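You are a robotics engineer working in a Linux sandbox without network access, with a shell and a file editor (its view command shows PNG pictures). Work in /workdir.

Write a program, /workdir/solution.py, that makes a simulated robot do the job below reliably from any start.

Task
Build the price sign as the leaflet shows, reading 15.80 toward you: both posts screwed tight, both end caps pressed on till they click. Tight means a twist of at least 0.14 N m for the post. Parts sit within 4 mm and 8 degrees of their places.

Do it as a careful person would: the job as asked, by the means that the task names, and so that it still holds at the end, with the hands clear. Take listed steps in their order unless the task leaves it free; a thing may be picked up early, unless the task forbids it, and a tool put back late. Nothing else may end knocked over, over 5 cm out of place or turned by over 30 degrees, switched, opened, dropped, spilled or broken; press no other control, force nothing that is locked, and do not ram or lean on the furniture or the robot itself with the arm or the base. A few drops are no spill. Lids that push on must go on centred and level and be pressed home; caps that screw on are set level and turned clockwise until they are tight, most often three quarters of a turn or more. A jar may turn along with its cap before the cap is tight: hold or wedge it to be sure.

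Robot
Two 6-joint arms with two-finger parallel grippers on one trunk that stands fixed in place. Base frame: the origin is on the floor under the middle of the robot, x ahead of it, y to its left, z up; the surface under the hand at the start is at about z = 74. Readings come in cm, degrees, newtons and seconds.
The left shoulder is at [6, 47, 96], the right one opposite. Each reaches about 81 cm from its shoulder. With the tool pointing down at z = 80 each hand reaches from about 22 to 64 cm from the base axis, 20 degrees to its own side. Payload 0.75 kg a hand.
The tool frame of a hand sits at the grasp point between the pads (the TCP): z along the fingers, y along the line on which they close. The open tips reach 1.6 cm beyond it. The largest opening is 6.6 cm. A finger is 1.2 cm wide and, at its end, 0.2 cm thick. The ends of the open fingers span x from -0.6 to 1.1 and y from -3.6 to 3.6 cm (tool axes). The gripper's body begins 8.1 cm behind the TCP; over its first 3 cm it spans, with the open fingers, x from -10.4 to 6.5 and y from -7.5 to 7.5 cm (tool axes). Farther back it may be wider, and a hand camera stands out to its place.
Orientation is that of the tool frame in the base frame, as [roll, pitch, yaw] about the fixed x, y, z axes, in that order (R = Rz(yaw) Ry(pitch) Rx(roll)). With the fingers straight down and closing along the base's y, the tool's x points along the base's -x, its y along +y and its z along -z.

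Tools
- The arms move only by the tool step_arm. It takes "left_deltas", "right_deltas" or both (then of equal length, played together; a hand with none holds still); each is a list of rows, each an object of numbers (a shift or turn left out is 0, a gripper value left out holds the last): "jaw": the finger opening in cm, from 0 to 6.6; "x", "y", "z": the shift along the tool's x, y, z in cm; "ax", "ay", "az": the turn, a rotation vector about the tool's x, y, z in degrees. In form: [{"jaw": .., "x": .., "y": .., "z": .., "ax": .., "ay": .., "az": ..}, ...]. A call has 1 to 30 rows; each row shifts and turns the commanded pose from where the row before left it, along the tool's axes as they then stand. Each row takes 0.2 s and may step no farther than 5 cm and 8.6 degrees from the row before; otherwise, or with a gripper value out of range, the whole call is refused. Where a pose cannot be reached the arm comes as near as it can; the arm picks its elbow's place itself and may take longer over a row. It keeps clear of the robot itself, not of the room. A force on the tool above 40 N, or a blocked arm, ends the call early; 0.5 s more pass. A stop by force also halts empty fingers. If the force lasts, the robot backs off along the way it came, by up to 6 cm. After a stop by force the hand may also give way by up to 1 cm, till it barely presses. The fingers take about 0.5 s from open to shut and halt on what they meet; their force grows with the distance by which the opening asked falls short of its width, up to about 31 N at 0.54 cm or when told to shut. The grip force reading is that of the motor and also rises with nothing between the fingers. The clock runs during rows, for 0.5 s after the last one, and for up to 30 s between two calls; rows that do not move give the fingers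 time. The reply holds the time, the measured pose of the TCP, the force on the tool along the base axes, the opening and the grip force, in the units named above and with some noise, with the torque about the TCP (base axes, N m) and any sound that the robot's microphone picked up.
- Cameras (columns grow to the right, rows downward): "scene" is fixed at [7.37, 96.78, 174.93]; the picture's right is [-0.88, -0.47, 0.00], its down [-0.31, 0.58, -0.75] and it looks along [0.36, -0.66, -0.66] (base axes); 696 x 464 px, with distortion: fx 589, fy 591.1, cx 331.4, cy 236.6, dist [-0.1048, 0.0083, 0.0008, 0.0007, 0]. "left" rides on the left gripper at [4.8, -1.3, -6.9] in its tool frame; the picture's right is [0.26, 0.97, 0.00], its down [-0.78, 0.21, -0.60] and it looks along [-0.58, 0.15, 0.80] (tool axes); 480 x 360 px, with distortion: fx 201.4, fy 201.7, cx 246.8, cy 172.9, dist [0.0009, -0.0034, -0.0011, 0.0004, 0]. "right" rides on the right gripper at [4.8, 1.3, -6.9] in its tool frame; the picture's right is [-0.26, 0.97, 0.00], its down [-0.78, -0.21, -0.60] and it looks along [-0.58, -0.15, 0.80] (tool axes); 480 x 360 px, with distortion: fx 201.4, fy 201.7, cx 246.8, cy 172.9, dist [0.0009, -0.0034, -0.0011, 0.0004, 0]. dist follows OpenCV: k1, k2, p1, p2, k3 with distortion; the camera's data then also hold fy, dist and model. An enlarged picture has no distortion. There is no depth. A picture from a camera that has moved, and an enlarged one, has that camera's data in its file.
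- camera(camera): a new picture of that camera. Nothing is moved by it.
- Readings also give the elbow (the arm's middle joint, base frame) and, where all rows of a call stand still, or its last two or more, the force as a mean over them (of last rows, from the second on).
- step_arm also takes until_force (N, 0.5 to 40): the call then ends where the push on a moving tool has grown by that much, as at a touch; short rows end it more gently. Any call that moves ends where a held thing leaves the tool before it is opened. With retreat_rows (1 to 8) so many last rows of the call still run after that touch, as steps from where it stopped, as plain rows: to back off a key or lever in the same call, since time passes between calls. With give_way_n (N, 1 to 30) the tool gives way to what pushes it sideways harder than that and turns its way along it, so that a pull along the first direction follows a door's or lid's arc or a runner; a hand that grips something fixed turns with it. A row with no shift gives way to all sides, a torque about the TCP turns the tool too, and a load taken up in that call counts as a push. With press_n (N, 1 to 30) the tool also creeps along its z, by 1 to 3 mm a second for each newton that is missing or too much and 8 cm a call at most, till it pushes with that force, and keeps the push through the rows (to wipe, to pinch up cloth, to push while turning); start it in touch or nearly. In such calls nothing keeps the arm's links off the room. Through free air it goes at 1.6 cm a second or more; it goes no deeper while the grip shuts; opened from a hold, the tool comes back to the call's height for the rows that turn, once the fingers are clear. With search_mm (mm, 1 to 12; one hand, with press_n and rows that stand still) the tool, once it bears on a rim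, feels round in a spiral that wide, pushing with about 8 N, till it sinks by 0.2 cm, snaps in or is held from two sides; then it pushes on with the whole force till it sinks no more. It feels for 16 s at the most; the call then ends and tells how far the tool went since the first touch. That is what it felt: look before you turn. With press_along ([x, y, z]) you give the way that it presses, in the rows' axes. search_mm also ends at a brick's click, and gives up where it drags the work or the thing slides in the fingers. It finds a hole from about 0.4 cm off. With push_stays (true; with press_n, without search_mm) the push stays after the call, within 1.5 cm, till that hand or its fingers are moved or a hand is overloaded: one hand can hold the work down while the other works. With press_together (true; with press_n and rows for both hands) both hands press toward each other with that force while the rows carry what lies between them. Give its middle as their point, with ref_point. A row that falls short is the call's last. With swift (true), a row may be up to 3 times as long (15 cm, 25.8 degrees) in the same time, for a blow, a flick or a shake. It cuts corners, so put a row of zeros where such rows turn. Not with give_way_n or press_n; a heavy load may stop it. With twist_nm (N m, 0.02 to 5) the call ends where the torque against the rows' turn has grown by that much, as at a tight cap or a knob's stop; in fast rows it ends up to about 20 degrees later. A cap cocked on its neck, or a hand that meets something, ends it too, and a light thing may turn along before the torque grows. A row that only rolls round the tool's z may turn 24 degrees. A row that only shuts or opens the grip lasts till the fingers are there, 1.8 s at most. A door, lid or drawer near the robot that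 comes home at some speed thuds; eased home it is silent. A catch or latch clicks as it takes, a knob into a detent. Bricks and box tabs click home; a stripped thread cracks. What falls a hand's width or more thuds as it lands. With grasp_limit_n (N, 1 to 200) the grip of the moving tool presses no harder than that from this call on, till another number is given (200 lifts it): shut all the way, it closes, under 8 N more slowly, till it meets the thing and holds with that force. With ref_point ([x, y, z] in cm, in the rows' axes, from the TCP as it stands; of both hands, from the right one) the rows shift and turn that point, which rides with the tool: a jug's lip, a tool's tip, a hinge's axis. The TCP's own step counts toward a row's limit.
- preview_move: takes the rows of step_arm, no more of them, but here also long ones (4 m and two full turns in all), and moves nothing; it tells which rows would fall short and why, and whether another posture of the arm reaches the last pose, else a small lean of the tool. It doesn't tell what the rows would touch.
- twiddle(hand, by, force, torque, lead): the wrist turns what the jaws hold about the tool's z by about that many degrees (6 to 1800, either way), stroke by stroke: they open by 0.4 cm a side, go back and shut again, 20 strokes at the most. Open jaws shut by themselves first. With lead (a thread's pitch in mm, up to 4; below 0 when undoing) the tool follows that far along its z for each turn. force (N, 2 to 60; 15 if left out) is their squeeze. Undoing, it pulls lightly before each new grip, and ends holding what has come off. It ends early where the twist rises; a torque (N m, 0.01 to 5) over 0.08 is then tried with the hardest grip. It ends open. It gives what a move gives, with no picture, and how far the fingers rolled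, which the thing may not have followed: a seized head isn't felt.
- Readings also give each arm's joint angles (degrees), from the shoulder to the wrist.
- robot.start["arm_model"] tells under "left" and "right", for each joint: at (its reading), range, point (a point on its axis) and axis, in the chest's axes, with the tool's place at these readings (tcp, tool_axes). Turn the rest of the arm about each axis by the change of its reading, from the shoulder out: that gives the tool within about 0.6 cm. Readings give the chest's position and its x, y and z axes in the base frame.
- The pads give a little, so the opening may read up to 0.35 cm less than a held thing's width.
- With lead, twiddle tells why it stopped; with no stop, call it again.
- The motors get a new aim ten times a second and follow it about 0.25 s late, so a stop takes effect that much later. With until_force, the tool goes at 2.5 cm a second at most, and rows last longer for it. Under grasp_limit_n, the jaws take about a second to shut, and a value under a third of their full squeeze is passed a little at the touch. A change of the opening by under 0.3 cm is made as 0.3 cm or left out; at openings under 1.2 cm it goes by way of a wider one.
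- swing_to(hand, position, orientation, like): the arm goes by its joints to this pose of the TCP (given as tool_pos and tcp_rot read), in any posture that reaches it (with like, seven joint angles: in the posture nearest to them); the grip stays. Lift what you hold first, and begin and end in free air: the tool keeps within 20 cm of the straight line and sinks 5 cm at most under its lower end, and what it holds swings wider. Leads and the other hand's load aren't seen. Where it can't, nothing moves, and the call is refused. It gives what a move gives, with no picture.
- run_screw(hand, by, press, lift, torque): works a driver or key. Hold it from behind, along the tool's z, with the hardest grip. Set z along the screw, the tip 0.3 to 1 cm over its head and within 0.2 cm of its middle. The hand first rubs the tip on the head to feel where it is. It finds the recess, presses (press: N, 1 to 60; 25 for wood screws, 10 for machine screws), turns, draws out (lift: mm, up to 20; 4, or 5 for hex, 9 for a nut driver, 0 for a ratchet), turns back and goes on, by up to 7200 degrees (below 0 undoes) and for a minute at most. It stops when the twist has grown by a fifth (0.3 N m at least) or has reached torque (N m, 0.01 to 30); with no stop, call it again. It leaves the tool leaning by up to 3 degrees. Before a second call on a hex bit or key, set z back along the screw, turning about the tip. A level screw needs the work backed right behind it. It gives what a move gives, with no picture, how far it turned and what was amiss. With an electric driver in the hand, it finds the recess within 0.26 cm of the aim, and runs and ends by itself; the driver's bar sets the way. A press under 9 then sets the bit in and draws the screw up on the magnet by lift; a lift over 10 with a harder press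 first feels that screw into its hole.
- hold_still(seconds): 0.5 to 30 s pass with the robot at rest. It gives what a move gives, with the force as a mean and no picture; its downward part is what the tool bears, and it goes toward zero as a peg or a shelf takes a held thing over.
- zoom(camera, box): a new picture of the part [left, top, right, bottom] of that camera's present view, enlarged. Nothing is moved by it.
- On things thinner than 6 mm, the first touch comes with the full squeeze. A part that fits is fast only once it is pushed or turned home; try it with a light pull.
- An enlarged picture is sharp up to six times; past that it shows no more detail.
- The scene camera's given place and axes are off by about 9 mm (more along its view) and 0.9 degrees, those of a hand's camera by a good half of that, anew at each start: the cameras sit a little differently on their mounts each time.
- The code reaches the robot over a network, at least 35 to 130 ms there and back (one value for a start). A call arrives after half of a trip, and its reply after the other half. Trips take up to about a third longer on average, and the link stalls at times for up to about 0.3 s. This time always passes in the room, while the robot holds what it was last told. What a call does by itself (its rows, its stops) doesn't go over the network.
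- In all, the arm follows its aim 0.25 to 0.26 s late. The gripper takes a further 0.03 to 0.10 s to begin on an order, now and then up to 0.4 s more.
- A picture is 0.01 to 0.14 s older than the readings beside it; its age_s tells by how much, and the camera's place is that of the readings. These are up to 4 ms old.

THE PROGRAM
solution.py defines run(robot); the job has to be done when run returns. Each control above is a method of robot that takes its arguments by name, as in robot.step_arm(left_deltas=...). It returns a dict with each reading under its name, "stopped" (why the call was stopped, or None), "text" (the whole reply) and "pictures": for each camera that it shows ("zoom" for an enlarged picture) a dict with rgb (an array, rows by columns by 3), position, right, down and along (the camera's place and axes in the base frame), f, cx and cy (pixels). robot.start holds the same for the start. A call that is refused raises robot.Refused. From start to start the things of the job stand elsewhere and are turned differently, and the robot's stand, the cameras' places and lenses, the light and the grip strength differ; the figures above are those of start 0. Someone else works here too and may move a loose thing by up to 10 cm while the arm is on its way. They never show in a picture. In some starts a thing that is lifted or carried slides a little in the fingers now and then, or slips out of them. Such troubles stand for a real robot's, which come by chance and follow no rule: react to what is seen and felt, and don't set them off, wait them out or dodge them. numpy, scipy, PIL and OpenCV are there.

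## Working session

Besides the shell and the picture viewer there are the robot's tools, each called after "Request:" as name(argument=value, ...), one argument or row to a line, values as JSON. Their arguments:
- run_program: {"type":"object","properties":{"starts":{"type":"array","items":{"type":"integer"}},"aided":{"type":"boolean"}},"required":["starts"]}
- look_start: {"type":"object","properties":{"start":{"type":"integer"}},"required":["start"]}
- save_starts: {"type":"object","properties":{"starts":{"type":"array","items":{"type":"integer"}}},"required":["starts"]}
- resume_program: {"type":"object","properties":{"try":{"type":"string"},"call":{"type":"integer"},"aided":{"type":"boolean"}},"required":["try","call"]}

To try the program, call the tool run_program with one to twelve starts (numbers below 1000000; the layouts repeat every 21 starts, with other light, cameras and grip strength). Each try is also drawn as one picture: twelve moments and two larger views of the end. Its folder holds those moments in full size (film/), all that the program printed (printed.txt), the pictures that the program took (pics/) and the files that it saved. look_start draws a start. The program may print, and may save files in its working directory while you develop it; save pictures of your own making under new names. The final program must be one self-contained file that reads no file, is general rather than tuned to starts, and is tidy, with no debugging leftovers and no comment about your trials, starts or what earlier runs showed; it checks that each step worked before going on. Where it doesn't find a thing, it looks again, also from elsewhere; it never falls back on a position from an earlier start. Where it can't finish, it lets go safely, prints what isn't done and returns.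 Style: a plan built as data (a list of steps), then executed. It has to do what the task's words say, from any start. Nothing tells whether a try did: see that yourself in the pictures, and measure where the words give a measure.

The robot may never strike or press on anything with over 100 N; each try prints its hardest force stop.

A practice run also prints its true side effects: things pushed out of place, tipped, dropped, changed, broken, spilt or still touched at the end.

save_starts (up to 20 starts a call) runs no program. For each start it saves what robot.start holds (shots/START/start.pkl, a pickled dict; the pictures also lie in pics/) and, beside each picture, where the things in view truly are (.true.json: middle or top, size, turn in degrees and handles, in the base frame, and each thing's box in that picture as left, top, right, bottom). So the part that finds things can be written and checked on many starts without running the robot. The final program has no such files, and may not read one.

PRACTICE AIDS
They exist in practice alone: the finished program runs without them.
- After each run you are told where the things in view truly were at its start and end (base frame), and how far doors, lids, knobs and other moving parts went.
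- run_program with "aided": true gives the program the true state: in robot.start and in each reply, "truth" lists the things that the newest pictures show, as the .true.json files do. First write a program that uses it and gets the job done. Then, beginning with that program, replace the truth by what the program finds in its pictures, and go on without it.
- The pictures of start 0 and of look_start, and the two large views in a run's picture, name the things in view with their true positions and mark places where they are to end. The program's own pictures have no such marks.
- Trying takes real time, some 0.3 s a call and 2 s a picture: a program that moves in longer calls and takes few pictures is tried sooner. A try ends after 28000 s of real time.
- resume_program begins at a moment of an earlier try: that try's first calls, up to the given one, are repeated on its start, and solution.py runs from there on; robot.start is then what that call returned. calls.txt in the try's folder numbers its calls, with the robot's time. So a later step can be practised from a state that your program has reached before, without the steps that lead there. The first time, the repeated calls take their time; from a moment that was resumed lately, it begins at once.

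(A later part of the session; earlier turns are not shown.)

```bash
cd /workdir; cat src/g_cell.py src/h_grasps.py
```

```text
from f_arm import *
from scipy.sparse.csgraph import shortest_path
# ---------------------------------------------------------------- the workplace: looking and finding a way

ON_TABLE = np.array([1, 1, 0, 0, 0, 1])
FOLDED = np.array([(waist, -45.0, 140, 0, 70, 0) for waist in range(-90, 31, 15)])
SIGHT = unit((0, -0.42, 1))  # a direction in which a hand's camera sees past the fingers


def agreement(marks):
    """The mean of the bodies' marks, in which large bodies count more."""
    sizes = [body.shape.span for body in marks]
    return np.dot(list(marks.values()), sizes) / (sum(sizes) + 1e-9)


def out_of_sight(chain, eye):
    """The folded posture in which an arm hides least of the table's middle from an eye."""
    upper, fore, wrist, tool = (T[:, :3, 3] for T in chain.frames(FOLDED))
    P = np.concatenate([np.linspace(a, b, 8) for a, b in ((upper, fore), (fore, wrist), (wrist, tool))])
    scale = (eye[2] - TABLE) / np.maximum(eye[2] - P[..., 2], 8)
    shadow = eye[:2] + (P - eye)[..., :2] * scale[..., None]
    outside = np.linalg.norm(np.maximum(np.abs(shadow - (50, 5)) - (20, 35), 0), axis=2)
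    return FOLDED[np.argmin((scale * np.exp(-outside / (6 * scale))).sum(0) + np.abs(FOLDED[:, 0] + 30) / 100)]


class TableMap:
    """A plan of the table in squares of half a cm, with each square's distance from the table's edge."""

    def __init__(self):
        self.points = np.stack(np.meshgrid(np.arange(10, 110, 0.5), np.arange(-80, 80, 0.5), TABLE, indexing='ij'), -1)[:, :, 0]
        self.from_edge = np.zeros(self.points.shape[:2], np.float32)

    def squares(self, P):
        return ((P[..., :2] - self.points[0, 0, :2]) * 2).round().astype(np.int32).clip(0, np.subtract(self.from_edge.shape, 1))

    def at(self, values, P):
        return values[tuple(np.moveaxis(self.squares(P), -1, 0))]

    def note(self, view, hidden):
        """Takes the table's outline from a view in which things hide part of it."""
        uv = view.project(self.points)[0].astype(np.float32)
        c, covered = view.sample(uv), cv2.remap(hidden, uv, None, cv2.INTER_NEAREST) > 0
        bare = np.uint8(view.open_at(uv) & ~covered & (c.min(2) > 0.6) & (c.min(2) > 0.8 * c.max(2)))
        bare = cv2.morphologyEx(bare, cv2.MORPH_OPEN, np.ones((7, 7)))
        labels = cv2.connectedComponents(bare | cv2.dilate(np.uint8(covered), np.ones((7, 7))))[1] * bare
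        in_front = (np.abs(self.points[..., :2] - (50, 0)) < (20, 40)).all(2)
        table = np.uint8(np.isin(labels, labels[in_front & (labels > 0)]))
        cv2.fillConvexPoly(table, cv2.convexHull(cv2.findNonZero(table)), 1)
        self.from_edge = cv2.distanceTransform(np.pad(table, 1), cv2.DIST_L2, 5)[1:-1, 1:-1] / 2

    def from_outlines(self, clouds):
        """The distance of each square from the nearest of these clouds of points, seen from above."""
        free = np.ones(self.from_edge.shape, np.uint8)
        for cloud in clouds:
            cv2.fillConvexPoly(free, cv2.convexHull(self.squares(cloud)[:, ::-1].copy()), 0)
        return cv2.distanceTransform(free, cv2.DIST_L2, 5) / 2


class Cell:
    """The robot and the things on the table."""

    def __init__(self, robot):
        self.robot, self.belief, self.table = robot, Belief(), TableMap()
        self.things, self.missing = [], []
        self.lenses = robot.start['pictures']
        self.scene = self.belief.add(Node('scene', camera_pose(self.lenses['scene'])), slack((0.7, 0.7, 1.2), 0.9))
        self.arms = self.left, self.right = [Arm(robot, self.belief, side) for side in ('left', 'right')]
        self.rests = {arm: out_of_sight(arm.chain, self.scene.at) for arm in self.arms}
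        self.trunk = Node('trunk', shape=TRUNK)
        self.random = np.random.default_rng(0)

    def other(self, arm):
        return self.right if arm is self.left else self.left

    def holder(self, part):
        return next((arm for arm in self.arms if arm.held is part), None)

    def bodies_of(self, *nodes):
        return [body for body in self.things if any(body.rides_on(node) for node in nodes)]

    def picture(self, camera, point=None, radius=0.0, fingers_hide=True):
        """A view from a camera: all of it, or enlarged to so many cm round a point."""
        lens = self.lenses[camera.name]
        size = np.array(lens['rgb'].shape[1::-1], float)
        middle, half = size / 2, size / 2
        if point is not None:
            p = apply(inv(camera.world), point)
            ray = p[:2] / max(p[2], 1)
            middle = lens['f'] * ray * (1 + lens['dist'][0] * (ray @ ray)) + (lens['cx'], lens['cy'])
            half = half * np.clip(radius * lens['f'] / max(p[2], 1) / half[1], 1 / 6, 1)
            middle = middle.clip(half, size - half)
        box = np.r_[middle - half, middle + half].tolist()
        shot = self.robot.zoom(camera=camera.name, box=box)['pictures']['zoom']
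        view = View(shot['rgb'] / table_colour(shot['rgb']), shot['f'], (shot['cx'], shot['cy']), camera)
        for arm in self.arms:
            own = camera is arm.camera
            for body in (arm.fingers if fingers_hide else ()) if own else arm.bodies:
                if view.shows(body):
                    view.paint(view.blind, body.shape, body.world, 0.1 if own else 0.8)
        return view

    def outlines(self, but):
        return [apply(body.world, body.shape.skin) for body in self.things if not body.rides_on(but)]

    def match(self, view):
        """Fits the things in a view; returns how well each agrees. Those that don't are left out of the fit."""
        bodies, before = [body for body in self.things if view.shows(body)], self.belief.save()
        marks = fit(self.belief, view, bodies, bodies)
        if any(mark < 0.4 for mark in marks.values()):
            self.belief.restore(before)
            trusted = [body for body, mark in marks.items() if mark >= 0.4]
            if 2 * len(trusted) >= len(marks):
                marks.update(fit(self.belief, view, trusted, bodies))
        return marks

    def take_in(self, view):
        """Matches a view, and once more with fresh doubts about the camera and the things if it agrees badly."""
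        before, marks = self.belief.save(), self.match(view)
        if len(marks) > 2 and agreement(marks) < 0.6:
            kept = self.belief.save()
            self.belief.restore(before)
            self.belief.loosen(view.camera, slack(0.5, 0.5) if view.camera is self.scene else slack(0.05, 0.2))
            for arm in self.arms:
                self.belief.loosen(arm.linkage, np.repeat((0.8, 0), 6) * (view.camera is arm.camera))
            for body in self.things:
                if body.parent is None:
                    self.belief.loosen(body, slack(0.3, 0.7) * ON_TABLE, pose(body.middle))
            second = self.match(view)
            log('   DOUBT', agreement(marks), agreement(second))
            if agreement(second) > max(agreement(marks) + 0.15, 0.65):
                return second
            self.belief.restore(kept)
        return marks

    def look(self, camera, point=None, radius=0.0):
        return self.take_in(self.picture(camera, point, radius))

    def clearance(self, arm, q, jaw, load=None, skip=(), tips=1.0):
        """For each posture, the least gap of the arm (and of load, points in the tool's frame) to anything.

        The gaps of the fingers' ends, which have to come close, count tips times.
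        """
        q = np.atleast_2d(q)
        upper, fore, tool = arm.frames(q)
        hand = hand_spheres(jaw)
        if load is not None:
            hand = np.vstack([hand, np.c_[load, np.full(len(load), 0.2)]])
        limb = np.linspace(6, 30, 7)[:, None] * Z
        P = np.concatenate([points @ T[:, :3, :3].transpose(0, 2, 1) + T[:, None, :3, 3]
                            for T, points in ((tool, hand[:, :3]), (fore, limb))], 1)
        radii = np.r_[hand[:, 3], np.full(len(limb), 4.0)]
        weights, radii = np.where(radii < 0.3, tips, 1.0), radii + arm.margin
        floor = TABLE + max((max(body.shape.high[2], 7.0) for body in self.missing), default=0.0)
        gaps = ((P[..., 2] - radii - floor) * weights).min(1)
        low, high = (P - radii[:, None]).min(1) - 3, (P + radii[:, None]).max(1) + 3
        for body in self.things + self.other(arm).bodies + [arm.limbs[2], self.trunk]:
            if body.rides_on(arm.tool) or any(body.rides_on(node) for node in skip):
                continue
            W, shape = body.world, body.shape
            corners = apply(W, shape.box)
            near = np.flatnonzero((low < corners.max(0)).all(1) & (high > corners.min(0)).all(1))
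            local = apply(inv(W), P[near])
            i, j = np.nonzero((np.abs(local - shape.middle) - (shape.high - shape.middle)).max(2) < radii + 3)
            if len(i):
                np.minimum.at(gaps, near[i], (shape.distance(local[i, j]) - radii[j]) * weights[j])
        return np.minimum(gaps, 3.0)

    def load_of(self, arm):
        if arm.held is None:
            return None
        return apply(inv(arm.tool.world) @ arm.held.world, arm.held.shape.skin)

    def route(self, arm, goal, jaw):
        """Joint waypoints to a posture that keep clear of everything."""
        load = self.load_of(arm)
        ends = np.array([arm.q, goal])
        least = np.minimum(self.clearance(arm, ends, jaw, load) - 0.25, 1.5)
        mixed = [arm.q + (goal - arm.q) * share for share in (0, 0.5, 1)]
        stops = [q + (0, -up, bend, 0, 0, 0) for q in mixed for up, bend in ((6, 0), (14, 0), (25, 10), (45, 30))]
        stops += [mixed[k % 3] + (0, -25, 15, 0, 0, 0) + self.random.normal(size=6) * (20, 15, 20, 30, 25, 50) for k in range(40)]
        stops = np.clip(stops, LEAST, MOST)
        straight = arm.solve(np.array([moved for T in arm.frames(ends)[2] for h in (3, 7)
                                       for moved in (pose(h * Z) @ T, T @ pose(-h * Z))]))
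        stops = np.vstack([ends, straight[joint_room(straight) > -3], stops[self.clearance(arm, stops, jaw, load) > 2]])
        spans = np.linalg.norm((stops[:, None] - stops) * (1, 1, 0.8, 0.4, 0.4, 0.25), axis=2)
        lengths, checked = spans + 5, set()
        while True:
            before = shortest_path(lengths, indices=0, return_predecessors=True)[1]
            if before[1] < 0:
                raise Trouble(f'the {arm.side} arm finds no free way')
            way = [1]
            while way[0]:
                way.insert(0, before[way[0]])
            legs = [leg for leg in zip(way, way[1:]) if leg not in checked]
            if not legs:
                return stops[way[1:]]
            for a, b in legs:
                qs = np.linspace(stops[a], stops[b], int(spans[a, b] / 1.2) + 3)
                away = np.linalg.norm((qs[:, None] - ends) * (1, 1, 0.8, 0.4, 0.4, 0.25), axis=2)
                checked.add((a, b))
                if (self.clearance(arm, qs, jaw, load) < np.minimum((least + 0.15 * away).min(1), 1.5)).any():
                    lengths[a, b] = lengths[b, a] = 0

    def go(self, arm, goal, jaw=None):
        """Takes an arm to a posture; jaw is the opening to take on the way."""
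        waypoints = self.route(arm, goal, arm.jaw if jaw is None else max(arm.jaw, jaw))
        arm.follow(waypoints, 3.5 if arm.held is None else 2.5, jaw)

    def park(self, arm):
        if np.abs(arm.q - self.rests[arm]).max() > 5:
            self.go(arm, self.rests[arm])

    def vantages(self, arm, point, distance):
        """Postures from which an arm's camera has a free view of a point, the tool's lean and the line of sight."""
        out = point - arm.chain.shoulder
        lean, side, roll = np.array(list(itertools.product(range(-10, 70, 10), (-20, 0, 20), range(0, 360, 30))), float).T
        R = turn(Z, np.degrees(np.arctan2(out[1], out[0]))) @ turn(Y, -lean) @ turn(X, side) @ turn(Z, roll) @ DOWN
        eye = R @ arm.camera.T
        sight = distance * eye[:, :3, :3] @ SIGHT
        q = arm.solve(pose(point - eye[:, :3, 3] - sight) @ R)
        good = joint_room(q) > 4
        for body in self.things:
            back = inv(body.world)
            good &= ~(np.abs(body.shape.first_hit(apply(back, point), -sight @ back[:3, :3].T) * distance - 13) < 10)
        good[good] = self.clearance(arm, q[good], OPEN, skip=self.other(arm).bodies) > 2
        return q[good], np.hypot(lean, side)[good], unit(sight[good])

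    def visit(self, point, distance, drawback=lambda sights: 0):
        """Brings a free hand's camera to look at a point, along a line with little drawback; returns the camera."""
        options = []
        for arm in self.arms:
            if arm.held is None:
                q, lean, sights = self.vantages(arm, point, distance)
                costs = drawback(sights) + 0.5 * lean + 0.15 * np.abs(q - arm.q).max(1) + self.random.uniform(0, 8, len(q))
                options += zip(costs, itertools.repeat(arm), q)
        if not options:
            return None
        _, arm, q = min(options, key=lambda option: option[0])
        self.park(self.other(arm))
        self.go(arm, q, OPEN)
        return arm.camera
from g_cell import *
import functools
from scipy.spatial import ConvexHull
# ---------------------------------------------------------------- ways to hold and move the parts

BACK_OFF, RISE, GAP = 4.0, 3.6, 1.6
Grasps = namedtuple('Grasps', 'tools openings costs')
Move = namedtuple('Move', 'cost arm tool opening grasp spin')


class Kind:
    """A kind of part: its shape, the ways to hold it and the ways it can rest on the table.

    Each hold is (closing axis, width, points to pinch, how far the tips reach past them, cost); the tool may
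    come at the point from any direction across the closing axis. Grasps that a symmetry of the part turns
    into each other form a family. A part that is hard to reach may be taken askew by one of the skews, about
    its skew axis: it then turns as the fingers close.
    """

    def __init__(self, shape, holds, centre, symmetry=1, ups=(Z,), skews=(), skew_axis=X):
        self.shape, self.skews, self.skew_axis = shape, skews, skew_axis
        self.spins = turn(Z, np.arange(symmetry) * 360 / symmetry)
        rows = []
        for closing, width, points, depth, cost in holds:
            spheres = hand_spheres(width + GAP)
            for point, sign, swing in itertools.product(points, (-1, 1), np.arange(0, 360, 7.5)):
                along = apply(turn(closing, swing), -X if closing[2] else -Z)
                T = pose(point + depth * along, np.c_[np.cross(sign * closing, along), sign * closing, along]) @ pose(-TIP)
                if (shape.distance(apply(T, spheres[:, :3])) - spheres[:, 3]).min() > 0:
                    rows.append((T, point, width, cost, np.cross(closing, point - centre)))
        self.plain, self.points, widths, costs, levers = map(np.array, zip(*rows))
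        self.family = np.repeat(np.arange(len(rows)), symmetry)
        self.widths, self.costs, self.tools = widths[self.family], costs[self.family], self.skewed(0)
        self.levers = (self.spins[:, :3, :3] @ levers[:, None, :, None]).reshape(-1, 3)
        self.rests = []
        for up in ups:
            R = aligning(up, Z)
            points = apply(R, np.vstack(shape.hulls))
            self.rests.append(pose(np.r_[-apply(R, shape.middle)[:2], -points[:, 2].min()]) @ R)

    def skewed(self, degrees):
        return (self.spins @ (about(self.points, turn(self.skew_axis, degrees)) @ self.plain)[:, None]).reshape(-1, 4, 4)

    def by_family(self, costs):
        return costs.reshape(*costs.shape[:-1], -1, len(self.spins)).min(-1)


def along_x(xs, z):
    return [np.array([x, 0, z]) for x in xs]


KINDS = {
    'post': Kind(POST, [(Y, 2.5, [z * Z for z in (1.6, 3.0, 4.2, 5.4, 6.8)], 0.65, 0), (Y, 2.5, [2.4 * Z, 5.8 * Z], 0.25, 2)],
                 4.1 * Z, 24, (Z, X), (15, 30, 42)),
    'cap': Kind(CAP, [(Y, 2.2, [1.1 * Z], 0.55, 0)], 1.1 * Z, 24, (Z, X, -Z)),
    'tile': Kind(TILE, [(Y, 1.0, along_x((-0.7, 0, 0.7), 5.0), 0.8, 0), (X, 3.6, [z * Z for z in (1.5, 3.1, 4.7)], 0.1, 1)],
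                 3.1 * Z, 1, (Z, Y, -Y, X, -X, -Z), (6,)),
    'frame': Kind(FRAME, [(Y, 2.8, along_x((-4.5, -2.5, -0.6, 1.5, 3.5), 1.2), 0.55, 0)], (-0.6, 0, 2.4), 1, (Z, Y, -Y), (8,)),
    'rail': Kind(RAIL, [(Y, 2.8, along_x((0, 2, 4, 6), 0.9), 0.4, 0)], 0.9 * Z, 2, (Z, Y), (8, 16)),
    'card': Kind(CARD, [(Y, 0.5, along_x((-3, 0, 3, 5.5, 7.5), 6.5), 0.6, 0)], 3.75 * Z, 1, (Z,), (7, 12, 17, 22, 26), X - 2.4 * Z),
}


class Part(Node):
    """A thing that gets carried."""

    def __init__(self, name, kind):
        super().__init__(name, shape=kind.shape)
        self.kind, self.seats = kind, {}


@functools.lru_cache
def hand_extremes(jaw):
    spheres = hand_spheres(jaw)
    return spheres[ConvexHull(spheres[:, :3]).vertices]


def berth(P):
    """How far a part with these points has to stay from where the hands work on the sign."""
    return 2.5 + 0.4 * (P[..., 2].max(-1) - TABLE)


def stations(T):
    """The tool's poses at a grasp, backed off from it, and lifted from it."""
    return np.stack([T, T @ pose(-BACK_OFF * Z), pose(RISE * Z) @ T])


def reach_costs(cell, kind, T, tools):
    """By arm and grasp: what it costs to hold a part at T; infinite where that is out of reach."""
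    tools = T @ tools
    lean, wrists = angle(tools[:, :3, 2], -Z), tools[:, :3, 3] - HAND * tools[:, :3, 2]
    fair = lean < 80
    for width in np.unique(kind.widths):
        chosen, spheres = np.flatnonzero(fair & (kind.widths == width)), hand_extremes(width + GAP)
        fair[chosen] = (tools[chosen, 2, :3] @ spheres[:, :3].T - spheres[:, 3]).min(1) + tools[chosen, 2, 3] > TABLE
    room, bend = np.full((2, 2, len(tools)), -1.0)
    for a, arm in enumerate(cell.arms):
        near = fair & (np.linalg.norm(wrists - arm.chain.shoulder, axis=1) < 61)
        q = arm.solve(stations(tools[near]))
        room[a, near], bend[a, near] = joint_room(q).min(0), q[0, :, 2]
    comfort = 3 / (room.clip(0) + 1.5) + (42 / bend) ** 2 + (36 / bend) ** 8 + (lean / 40) ** 2 + (kind.levers @ T[2, :3] / 3) ** 2
    return np.where(room > 0, comfort + kind.costs, np.inf)


def grasps_at(cell, part, T, among=True, crowded=True, skew=0):
    """The grasps of a part at T, with the nearness of other things in their costs if it is crowded there."""
    kind, slant = part.kind, np.radians(abs(skew))
    tools, openings = kind.skewed(skew), kind.widths / np.cos(slant) + 1.3 * np.tan(slant) + GAP
    costs = np.where(among, reach_costs(cell, kind, T, tools), np.inf)
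    for (a, arm), opening, k in itertools.product(enumerate(cell.arms), np.unique(openings), range(3)):
        chosen = np.flatnonzero(np.isfinite(costs[a]) & (openings == opening))
        if len(chosen):
            skip = [part, *cell.other(arm).bodies] + ([] if crowded else cell.things)
            gaps = cell.clearance(arm, arm.solve(stations(T @ tools[chosen])[k]), opening, skip=skip, tips=4.0)
            costs[a, chosen] += np.where(gaps > 0, 0.25 / (gaps.clip(0) + 0.15), np.inf)
    return Grasps(tools, openings, costs)


def grasps_now(cell, part):
    """The grasps of a part where it is, askew only if there is no good straight one."""
    kind, arm = part.kind, cell.holder(part)
    if arm is not None:
        costs = np.full((2, len(kind.tools)), np.inf)
        costs[cell.arms.index(arm), (((kind.tools - inv(part.T)) * (3, 3, 3, 1)) ** 2).sum((1, 2)).argmin()] = 0
        return Grasps(kind.tools, kind.widths + GAP, costs)
    best, least = None, np.inf
    for skew in (0, *(s * size for size in kind.skews for s in (1, -1))):
        risk = skew and 2 + 3 * abs(skew) / max(kind.skews)
        if risk + 2 < least:
            grasps = grasps_at(cell, part, part.world, skew=skew)
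            if grasps.costs.min() + risk < least:
                best, least = grasps, grasps.costs.min() + risk
    if best is None:
        raise Trouble(f'the {part.name} is out of reach')
    return best


def best_move(cell, kind, start, end):
    """The cheapest way to take a part by one of the grasps start and leave it by one of the grasps end."""
    total = kind.by_family(start.costs) + kind.by_family(end.costs)
    a, family = np.unravel_index(total.argmin(), total.shape)
    first, last = (np.where(kind.family == family, grasps.costs[a], np.inf).argmin() for grasps in (start, end))
    return Move(total.min(), cell.arms[a], start.tools[first], start.openings[first], first,
                kind.tools[last] @ inv(kind.tools[first]))


def free_spots(cell, part, zone, count):
    """Poses in which a part could rest on the table; what each costs to pass through, and to stay in."""
    table, draw = cell.table, cell.random
    T = (pose(draw.uniform((24, -56, TABLE), (60, 56, TABLE), (30 * count, 3))) @ turn(Z, draw.uniform(0, 360, 30 * count))
         @ draw.choice(part.kind.rests + part.kind.rests[:1], 30 * count))
    P = part.shape.footing @ T[:, :3, :3].transpose(0, 2, 1) + T[:, None, :3, 3]
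    room, edge, aside = (table.at(distances, P).min(1) for distances in
                         (table.from_outlines(cell.outlines(part)), table.from_edge, table.from_outlines(zone)))
    good = np.flatnonzero((room > 2.5) & (edge > 3))[:count]
    staying = np.where(aside > berth(P) + 1.5, 4 * (1 - soft(aside, 3, 10)), np.inf)
    return T[good], 3 + 8 / room[good] + 4 / edge[good] + angle(T[good, 2, :3], Z) / 60, staying[good]


def best_stop(cell, part, start, end, zone):
    """The first stop on the cheapest way over spots on the table to one of the grasps end: cost, pose and move."""
    kind = part.kind
    spots, passing, staying = free_spots(cell, part, zone, 300)
    holds = np.array([kind.by_family(reach_costs(cell, kind, T, kind.tools)) for T in spots]).reshape(len(spots), -1)
    first, last, checked = kind.by_family(start.costs).ravel(), kind.by_family(end.costs).ravel(), {}
    for _ in spots:
        rest = passing + staying + (holds + last).min(1)
        for _ in range(3):
            rest = np.minimum(rest, passing + (holds + (holds + rest[:, None]).min(0)).min(1))
        total = rest + (holds + first).min(1)
        k = total.argmin()
        if np.isinf(total[k]):
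            break
        if k in checked:
            move = best_move(cell, kind, start, checked[k])
            return total[k], spots[k], move
        checked[k] = grasps_at(cell, part, spots[k])
        holds[k] = kind.by_family(checked[k].costs).ravel()
    return np.inf, None, None
```

```bash
cd /workdir; cat src/j_skills.py src/k_job.py
```

```text
from i_find import *
# ---------------------------------------------------------------- handling the parts

Place = namedtuple('Place', 'parent T depth rest', defaults=[0.0])
PECKS = 0.17 * np.array([(0, 0), (0, 0), (-1, 0), (1, 0), (0, -1), (0, 1), (-1.7, 0), (1.7, 0)])
IN_HAND = slack((0.1, 0.01, 0.1), (0.2, 1.5, 0.2))


class Lost(Trouble):
    """A part is not where it was believed to be."""

    def __init__(self, part):
        super().__init__(f'the {part.name} is not where it was')
        self.part = part


class Handler(Surveyor):
    """Picks parts up, puts them down and seats them."""

    def calibrate(self, arm):
        """Shows an arm's camera its own fingers, and known things from several sides."""
        self.park(self.other(arm))
        landmarks = sorted((body for body in (self.base, self.rack, self.frame, self.rail, self.stand) if body in self.things),
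                           key=lambda body: np.linalg.norm(body.middle - arm.chain.shoulder))[:3]
        taken = []
        for body, distance in zip(itertools.cycle(landmarks), (34, 28, 24, 22, 22, 22)):
            q, lean, _ = self.vantages(arm, body.middle, distance)
            if not len(q):
                continue
            novelty = np.linalg.norm((q[:, None] - taken) * (1, 1, 1, 0.7, 0.7, 0.5), axis=2).min(1) if taken else -np.abs(q[:, 5])
            taken.append(q[np.argmax(novelty - lean)])
            self.go(arm, taken[-1], OPEN)
            if len(taken) == 1:
                for jaw in (4.0, OPEN):
                    arm.grip(jaw)
                    fit(self.belief, self.picture(arm.camera, apply(arm.tool.world, TIP), 2 + jaw / 4, False), arm.tips, [])
            self.look(arm.camera)
            arm.margin = max(arm.margin - 1, 2)
        arm.margin = 0.0

    def confirm(self, view, part, spread, axes=None):
        """Finds a part in a view, allowing for ever larger shifts; returns how well it then agrees.

        A part that the view would hardly show is taken to agree.
        """
        before, best, kept = self.belief.save(), -1.0, None
        for k in (1, 4, 12):
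            self.belief.restore(before)
            self.belief.loosen(part, k * spread, axes)
            marks = [mark for body, mark in self.take_in(view).items() if body is part or body.parent is part and body.shape is STUD]
            mark = np.mean(marks) if marks else float(kept is None)
            if kept is None or mark > max(best + 0.1, 0.5):
                best, kept = mark, self.belief.save()
            if best > 0.7:
                break
        self.belief.restore(kept)
        return best

    def check_lying(self, arm, part, point=None, radius=0.0):
        view = self.picture(arm.camera, point, radius)
        spread = slack(0.1, 1.0) * ON_TABLE if part.parent is None else slack(0.02, 0.4)
        if self.confirm(view, part, spread, pose(part.middle)) < 0.45:
            raise Lost(part)

    def check_held(self, arm, point=None, radius=0.0):
        part = arm.held
        if arm.jaw < arm.grip_width - 0.3:
            raise Lost(part)
        if self.confirm(self.picture(arm.camera, point, radius), part, IN_HAND, arm.tool.world) < 0.35:
            raise Trouble(f'the {part.name} has shifted in the fingers')

    def reach(self, part, move):
        """Brings the open fingers round a part."""
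        arm = move.arm

        def tool(back):
            return part.world @ move.tool @ pose(-back * Z)

        self.park(self.other(arm))
        self.go(arm, arm.solve(tool(BACK_OFF)), move.opening)
        self.check_lying(arm, part)
        arm.glide(tool(1.8))
        self.check_lying(arm, part, tool(0)[:3, 3], 5)
        arm.glide(tool(0))
        arm.settle(tool(0), 0.12, 0.12)

    def pick(self, part, move):
        arm, kind = move.arm, part.kind
        if arm.held is part:
            return
        self.reach(part, move)
        skew = apart(move.tool, kind.tools[move.grasp])[1]
        arm.grip(0, grasp_limit_n=200)
        log('   jaw', arm.jaw, kind.widths[move.grasp], 'lean', angle(arm.tool.world[:3, 2], -Z), 'skew', skew, 'q', arm.q.round(), 'at', move.tool[:3, 3])
        if not -0.45 < arm.jaw - kind.widths[move.grasp] < 0.25 + skew / 30:
            self.withdraw(arm, move.opening)
            raise Lost(part)
        arm.held, arm.grip_width = part, min(arm.jaw, kind.widths[move.grasp])
        self.belief.attach(part, arm.tool)
        part.T = part.T @ move.tool @ inv(kind.tools[move.grasp])
        self.belief.loosen(part, slack((0.03 + skew / 100, 0.3, 0.03 + skew / 100), (4, 0.5 + skew / 10, 4)), arm.tool.world)
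        self.belief.constrain(part, arm.tool, arm.tool.world @ inv(kind.tools[move.grasp]), arm.tool.world,
                              slack((np.inf, 0.03, np.inf), (0.5, np.inf, 0.5)))
        arm.glide(pose(RISE * Z) @ arm.tool.world)
        self.check_held(arm)

    def withdraw(self, arm, opening):
        """Opens the fingers and draws them back."""
        arm.grip(min(opening, OPEN))
        for way in (arm.tool.world @ pose(-BACK_OFF * Z), pose(BACK_OFF * Z) @ arm.tool.world):
            if joint_room(arm.line(way)).min() > -4:
                return arm.glide(way)

    def let_go(self, arm, T, parent, spread):
        """Leaves the held part, which is to come to rest at T, and looks at it."""
        part, arm.held = arm.held, None
        self.belief.attach(part, parent)
        self.belief.loosen(part, slack(0.3, 3))
        self.belief.constrain(part, parent, T, pose(part.middle), spread)
        self.withdraw(arm, arm.grip_width + GAP + 0.2)
        self.check_lying(arm, part)

    def bring_over(self, arm, goal, height):
        """Takes the held part to so high over its goal, which is a function; returns the tool's pose by height."""
        def above(h):
            return pose(h * Z) @ goal() @ inv(arm.held.T)

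        if joint_room(arm.solve(np.array([above(RISE), above(0)]))).min() < -3:
            raise Trouble(f'the {arm.held.name} cannot be brought there as it is held')
        self.go(arm, arm.solve(above(RISE + 0.5)))
        self.check_held(arm)
        arm.glide(above(height))
        return above

    def recover(self):
        """After trouble: sees what the hands still hold, gets them clear and finds what is missing."""
        for arm in self.arms:
            arm.anchor()
            if arm.held is not None:
                arm.grip(0)
                if arm.jaw < arm.grip_width - 0.3:
                    self.lose(arm.held)
            if self.clearance(arm, arm.q, arm.jaw, self.load_of(arm))[0] < 1:
                if arm.held is None:
                    self.withdraw(arm, arm.jaw + 1)
                elif joint_room(arm.line(pose(RISE * Z) @ arm.tool.world)).min() > -4:
                    arm.glide(pose(RISE * Z) @ arm.tool.world)
        self.survey()

    def put(self, arm, spot):
        """Sets the held part down on the table."""
        above = self.bring_over(arm, lambda: spot, 1.0)
        self.check_held(arm)
        arm.glide(above(0.3))
        arm.settle(above(0.3), 0.2, 0.3)
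        arm.glide(above(-0.3))
        spot = pose((arm.held.middle - apply(spot, arm.held.shape.middle)) * (1, 1, 0)) @ spot
        self.let_go(arm, spot, None, slack((0.3, 0.3, 0.005), (0.05, 0.05, 5)))

    def lower(self, arm, place, spin):
        """Guides the held part into its place; where it catches, it is lifted and tried a little aside."""
        part = arm.held

        def goal():
            return place.parent.world @ place.T @ spin

        above = self.bring_over(arm, goal, place.depth + 1.0)
        mouth, span = goal()[:3, 3] + place.depth * Z, part.shape.span
        for k, aside in enumerate(PECKS):
            aside = pose(place.parent.world[:3, :2] @ aside)
            if k % 3 == 0:
                self.look(self.scene, mouth, 5 + span / 2)
                self.check_held(arm, mouth, 4 + span / 4)
                arm.settle(aside @ above(place.depth + 0.7), 0.1, 0.25, 2)
            self.check_held(arm, mouth, 4 + span / 4)
            arm.settle(aside @ above(place.depth + 0.3), 0.06, 0.2, 4)
            arm.sink(aside @ above(place.rest - 0.1), 6)
            self.check_held(arm)
            height = part.at[2] - goal()[2, 3]
            log('   at', twist(inv(place.parent.world @ place.T) @ part.world @ inv(spin)) * [1, 1, 1, 57, 57, 57], arm.force)
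            if height < place.rest + 0.3 * (place.depth - place.rest):
                return
            arm.glide(pose((place.depth + 0.9 - height) * Z) @ arm.tool.world)
        raise Trouble(f'the {part.name} does not go into its place')


# ---------------------------------------------------------------- drawing the base within reach

WORK = pose((36, 3.5, TABLE)) @ turn(Z, -90)
FRICTION_RADIUS, STUD_OPENING = 10.0, 1.9


def towed(T, stud, shift):
    """The poses through which the base slides when one of its studs is drawn along a straight line."""
    poses, count = [T], int(np.linalg.norm(shift) / 0.7) + 1
    for _ in range(count):
        along, across = (shift @ poses[-1][:3, :2]) / count
        across /= 1 + (STUD_X / FRICTION_RADIUS) ** 2
        half = turn(Z, np.degrees(stud[0] * across / FRICTION_RADIUS ** 2) / 2)
        poses.append(poses[-1] @ half @ pose((along, across, 0)) @ half)
    return poses


def stud_grips(point, way):
    """Tool poses that pinch a stud at a point so that a pad, and not friction, draws it that way; and their costs."""
    off, flip, slope, tilt = np.array(list(itertools.product((0, -12, 12, -24, 24), (0, 180), (0, -12, 12, -24, 24),
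                                                             range(-50, 60, 10))), float).T
    R = turn(Z, np.degrees(np.arctan2(way[1], way[0])) + off + flip - 90) @ turn(X, slope) @ turn(Y, tilt) @ DOWN
    lift = 0.15 + 1.0 * np.abs(R[:, 2, 1]) + 0.55 * np.abs(R[:, 2, 0])
    tips = point + lift[:, None] * Z + 0.5 * R[:, :3, 2] * (1, 1, 0)
    return pose(tips) @ R @ pose(-TIP), (off / 16) ** 2 + (slope / 13) ** 2 + (tilt / 35) ** 2


def next_pull(cell, base, failed):
    """The pull on a stud that takes the base nearest to where the work is done: arm, stud, tool pose and shift."""
    table, goal = cell.table, apply(WORK, STUDS)
    room = np.minimum(table.from_outlines(cell.outlines(base)), table.from_edge)
    least = min(1.5, table.at(room, apply(base.world, BASE.skin)).min())

    def miss(T):
        return np.linalg.norm(apply(T, STUDS) - goal) + 0.25 * max(apart(T, WORK)[1] - 25, 0)

    options = []
    for (stud, target), swerve, share in itertools.product(zip(STUDS, goal), (0, -20, 20, -45, 45), (1, 0.75, 0.5, 0.3, 0.15)):
        shift = apply(turn(Z, swerve), target - apply(base.world, stud))
        shift *= share * min(1, 14 / np.linalg.norm(shift))
        poses = towed(base.world, stud, shift)
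        if miss(poses[-1]) < miss(base.world) - 0.3 and min(table.at(room, apply(T, BASE.skin)).min() for T in poses) >= least:
            options.append((miss(poses[-1]), stud, shift))
    best = (np.inf, None)
    for left, stud, shift in sorted(options, key=lambda option: option[0]):
        tools, costs = stud_grips(apply(base.world, stud), shift)
        path = np.array([pose(s * shift) @ tools for s in np.linspace(0, 1, 6)] + [tools @ pose(-BACK_OFF * Z)])
        for arm in cell.arms if left < best[0] else ():
            q = arm.solve(path)
            room_left = joint_room(q).min(0)
            outward = unit(shift) @ unit((tools[0, :3, 3] - arm.chain.shoulder) * (1, 1, 0))
            effort = 5 * max(outward + 0.3, 0) + 5 * failed.count((arm, stud[0]))
            total = np.where(room_left > 0, left + effort + 1.5 * costs + 6 / (room_left.clip(0) + 1.5) + 6 * (45 / q[0, :, 2]) ** 2, np.inf)
            for k in np.argsort(total)[:25]:
                if total[k] < best[0] and cell.clearance(arm, q[:, k], STUD_OPENING, skip=[base, *cell.other(arm).bodies]).min() > 0.6:
                    best = (total[k], (arm, stud, tools[k], shift))
    if best[1] is None:
        raise Trouble('no way is found to draw the base nearer')
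    return best[1]
from j_skills import *
# ---------------------------------------------------------------- the job

PRICE, PITCH = '15.80', 0.125
Step = namedtuple('Step', 'title action arguments', defaults=[()])
FROM_ABOVE = (KINDS['post'].tools[:, 2, 2] < -0.999) & (KINDS['post'].tools[:, 2, 3] > 7)


class Builder(Handler):
    """The steps of the job."""

    def lane(self):
        """The part of the table over which the base has yet to slide, and where the sign is built."""
        return [np.vstack([apply(T, BASE.skin) for T in (self.base.world, WORK)])]

    def in_lane(self, part):
        P = apply(part.world, part.shape.skin)
        return self.holder(part) or part.parent is None and self.table.at(self.table.from_outlines(self.lane()), P).min() < berth(P)

    def stage(self, part, end, clear):
        """Moves a part over the table until one move takes it to one of the grasps end; returns that move."""
        for _ in range(5):
            start = grasps_now(self, part)
            direct, in_way = best_move(self, part.kind, start, end), clear and self.in_lane(part)
            if direct.cost < 8 and not in_way:
                return direct
            cost, spot, move = best_stop(self, part, start, end, self.lane() if clear else [])
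            if direct.cost <= cost and np.isfinite(direct.cost) and not in_way:
                return direct
            if move is None:
                break
            self.pick(part, move)
            self.put(move.arm, spot @ move.spin)
        raise Trouble(f'no way is found to bring the {part.name} to its place')

    def make_ready(self, part, T):
        """Clears a part out of the base's lane, to where it can be taken to the pose T on the base."""
        self.stage(part, grasps_at(self, part, WORK @ T, FROM_ABOVE if part.shape is POST else True, False), True)

    def pull(self, arm, stud, tool, shift):
        """Pinches a stud and draws it along, the command leading by as much as the arm gives."""
        base = self.base
        tool = inv(base.world) @ tool
        self.park(self.other(arm))
        self.go(arm, arm.solve(base.world @ tool @ pose(-BACK_OFF * Z)), STUD_OPENING)
        self.check_lying(arm, base)
        arm.glide(base.world @ tool @ pose(-1.8 * Z))
        self.check_lying(arm, base, apply(base.world, stud), 6)
        arm.glide(base.world @ tool)
        arm.settle(base.world @ tool, 0.15, 0.1)
        arm.grip(0)
        start, gripped, count = base.world, arm.tool.world, int(np.linalg.norm(shift) / 3.5) + 1
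        out = (gripped[:3, 3] - arm.chain.shoulder) * (1, 1, 0)
        radial, sideways = unit(shift) @ unit(out), np.cross(Z, out) / 32
        lead = (unit(shift) @ sideways) * sideways + radial * (1.1 * unit(out) + 0.5 * Z) + 0.1 * Z
        moved = np.zeros(3)
        try:
            for goal in np.arange(1, count + 1)[:, None] / count * shift:
                if 0.45 < arm.jaw < 1.3:
                    arm.glide(pose(goal + lead) @ gripped, 0.4)
                    moved = arm.tool.at - gripped[:3, 3]
                    lead = np.clip(lead + 0.7 * (goal - moved), (-5, -5, -0.8), (5, 5, 0.6))
                    log('   drag', moved - goal, lead, arm.force, arm.jaw)
        except Trouble:
            moved = arm.tool.at - gripped[:3, 3]
        base.T = towed(start, stud, moved * (1, 1, 0))[-1]
        self.belief.loosen(base, slack(0.3, 2.0) * ON_TABLE)
        arm.anchor()
        self.withdraw(arm, STUD_OPENING)
        predicted = base.world
        self.confirm(self.picture(self.scene, base.middle, 20), base, slack(0.3, 2.0) * ON_TABLE)
        self.check_lying(arm, base)
        log('  pull', arm.side, stud[0], shift, 'pred err', twist(inv(predicted) @ base.world) * [1, 1, 1, 57, 57, 57], base.at, heading(base.world))

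    def draw_base(self):
        failed = []
        for pulls in range(14):
            distance, turned = apart(self.base.world, WORK)
            if distance < 2 + pulls / 6 and turned < 3 + pulls / 3:
                return
            before, (arm, stud, tool, shift) = self.base.world, next_pull(self, self.base, failed)
            self.pull(arm, stud, tool, shift)
            failed = failed + [(arm, stud[0])] if apart(before, self.base.world)[0] < 0.5 else []
        raise Trouble('the base could not be drawn within reach')

    def seat(self, part, place):
        """Fetches a part and lowers it into its place; returns the arm and the pose that the part has there."""
        end = grasps_at(self, part, place.parent.world @ place.T, FROM_ABOVE if part.shape is POST else True)
        move = self.stage(part, end, False)
        self.pick(part, move)
        part.seats[place.parent] = place.T
        self.lower(move.arm, place, move.spin)
        return move.arm, place.T @ move.spin

    @staticmethod
    def sits(part, place, within=0.3):
        return (part.parent is place.parent and np.linalg.norm(part.T[:3, 3] - place.T[:3, 3]) < within
                and angle(part.T[:3, 2], Z) < 5)

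    def insert(self, part, place):
        if not self.sits(part, place):
            arm, T = self.seat(part, place)
            self.let_go(arm, place.parent.world @ T, place.parent, slack((0.1, 0.05, 0.03), (1, 0.2, 0.3)))
            log('   sits', twist(inv(T) @ part.T) * [1, 1, 1, 57, 57, 57])
        if not self.sits(part, place):
            raise Trouble(f'the {part.name} does not sit in its place')

    def stroke(self, arm, post, squeeze, count, resisted):
        """Grips a post on its stud and turns it by up to count times 30 degrees; returns whether it resisted."""
        arm.grip(0, grasp_limit_n=squeeze)
        rise, twists = post.T[2, 3] - BASE_TOP, [0.0, 0.0]
        while len(twists) < count + 2 and arm.jaw > 2 and not (rise < 0.12 and min(twists[-2:]) > resisted):
            reply = arm.step([{'az': 15, 'z': PITCH / 24}] * 2)
            twists.append(reply[arm.side + '_torque'][2])
            rise -= PITCH / 12
        log('   stroke h %.2f' % (post.T[2, 3] - BASE_TOP), arm.jaw, twists[2:], arm.q[5].round(), arm.force)
        arm.grip(3.6, grasp_limit_n=200)
        post.T = pose((BASE_TOP + max(rise, 0) - post.T[2, 3]) * Z) @ post.T
        return min(twists[-2:]) > resisted

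    def wind_back(self, arm, post):
        """Centres the open fingers on a post with the wrist wound back; returns how high the post stands."""
        arm.anchor()
        q = arm.solve(pose(post.at + 7.6 * Z) @ turn(Z, np.arange(0, 360, 5.0)) @ DOWN)
        q = q[np.abs(q[:, 5] - 155 * arm.chain.sign).argmin()]
        arm.follow([q])
        if self.confirm(self.picture(arm.camera), post, slack((0, 0, 0.1))) < 0.35:
            raise Lost(post)
        arm.settle(pose(post.at + 7.6 * Z, arm.frames(q)[2][:3, :3]), 0.1, 0.2)
        return post.T[2, 3] - BASE_TOP

    def set_on_stud(self, post, place):
        """Leaves an open hand round the top of a post that stands on its stud; returns the arm."""
        if self.sits(post, place, 0.8):
            grasps = grasps_at(self, post, post.world, FROM_ABOVE)
            move = best_move(self, post.kind, grasps, grasps)
            self.reach(post, move)
            return move.arm
        arm, T = self.seat(post, place)
        seat, arm.held = place.parent.world @ T, None
        self.belief.attach(post, place.parent)
        self.belief.loosen(post, slack(0.3, 3))
        self.belief.constrain(post, place.parent, seat, seat, slack((0.02, 0.02, np.inf), (0.3, 0.3, np.inf)))
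        arm.grip(3.6)
        return arm

    def screw(self, post, place):
        """Turns a post on its stud until it is down and the fingers slip on it in a firm grip."""
        arm, snug = self.set_on_stud(post, place), False
        for _ in range(12):
            height = self.wind_back(arm, post)
            if snug and height < 0.15 and self.stroke(arm, post, 22, 3, 0.2):
                arm.anchor()
                return self.withdraw(arm, 3.6)
            snug = snug and height < 0.15 or self.stroke(arm, post, 15, 10, 0.16) or height < 0.06
        raise Trouble(f'the {post.name} does not come tight')

    def press_on(self, cap, place):
        """Sets a cap on its pin and presses ever harder until it clicks."""
        before = sum(arm.clicks for arm in self.arms)
        arm, T = self.seat(cap, place)
        way = -Z - self.SLANT * np.sign(place.T[0, 3]) * place.parent.world[:3, 0]
        for force in (26, 30):
            if sum(arm.clicks for arm in self.arms) == before:
                arm.sink(place.parent.world @ pose(-0.4 * Z) @ T @ inv(cap.T), force, way)
        self.check_held(arm)
        self.let_go(arm, place.parent.world @ T, place.parent, slack((0.03, 0.03, 0.1), (0.5, 0.5, 5)))
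        log('   cap', cap.T[:3, 3])
        if sum(arm.clicks for arm in self.arms) == before:
            raise Trouble(f'the {cap.name} did not click')

    def plan(self):
        base, frame = self.base, self.frame
        posts = [(part, Place(base, pose(stud), 1.1, 0.5)) for part, stud in zip(self.posts, STUDS)]
        framing = frame, Place(base, pose((BASE_TOP + POST_TOP) * Z), 1.6)
        tiles = [(self.tiles[sign], Place(frame, pose((x, 0, BEAM_TOP)), 1.4)) for sign, x in zip(PRICE, SLOT_X)]
        railing = self.rail, Place(frame, pose(UPRIGHT_TOP * Z), 2.6)
        caps = [(part, Place(frame, pose((s * PIN_X, 0, UPRIGHT_TOP + RAIL_TOP)), 1.2, 0.27)) for part, s in zip(self.caps, (-1, 1))]
        offer = self.card, Place(frame, pose((UPRIGHT_TOP + RAIL_TOP) * Z), 1.4)
        return [Step('find the large things', self.sight_table),
                *(Step(f'calibrate the {arm.side} arm', self.calibrate, (arm,)) for arm in self.arms),
                Step('find all parts', self.take_stock),
                Step('read the tiles', self.read_tiles),
                *(Step(f'lay the {part.name} ready', self.make_ready, (part, place.T if place.parent is base else framing[1].T @ place.T))
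                  for part, place in [*caps, *posts, framing, railing]),
                Step('draw the base within reach', self.draw_base),
                *(Step(f'screw the {job[0].name} tight', self.screw, job) for job in posts),
                *(Step(f'seat the {job[0].name}', self.insert, job) for job in [framing, *tiles, railing]),
                *(Step(f'press the {job[0].name} on', self.press_on, job) for job in caps),
                Step('seat the card', self.insert, offer)]

    def attempt(self, step, tries=6):
        """Carries out a step, anew after any trouble; returns whether it worked."""
        for again in range(tries):
            try:
                if again:
                    self.recover()
                step.action(*step.arguments)
                return True
            except (Trouble, self.robot.Refused) as trouble:
                print(f'Trying to {step.title}: {trouble}')
                log('!! TROUBLE', step.title, ':', str(trouble)[:200])
                if isinstance(trouble, Lost):
                    self.lose(trouble.part)
        return False
```

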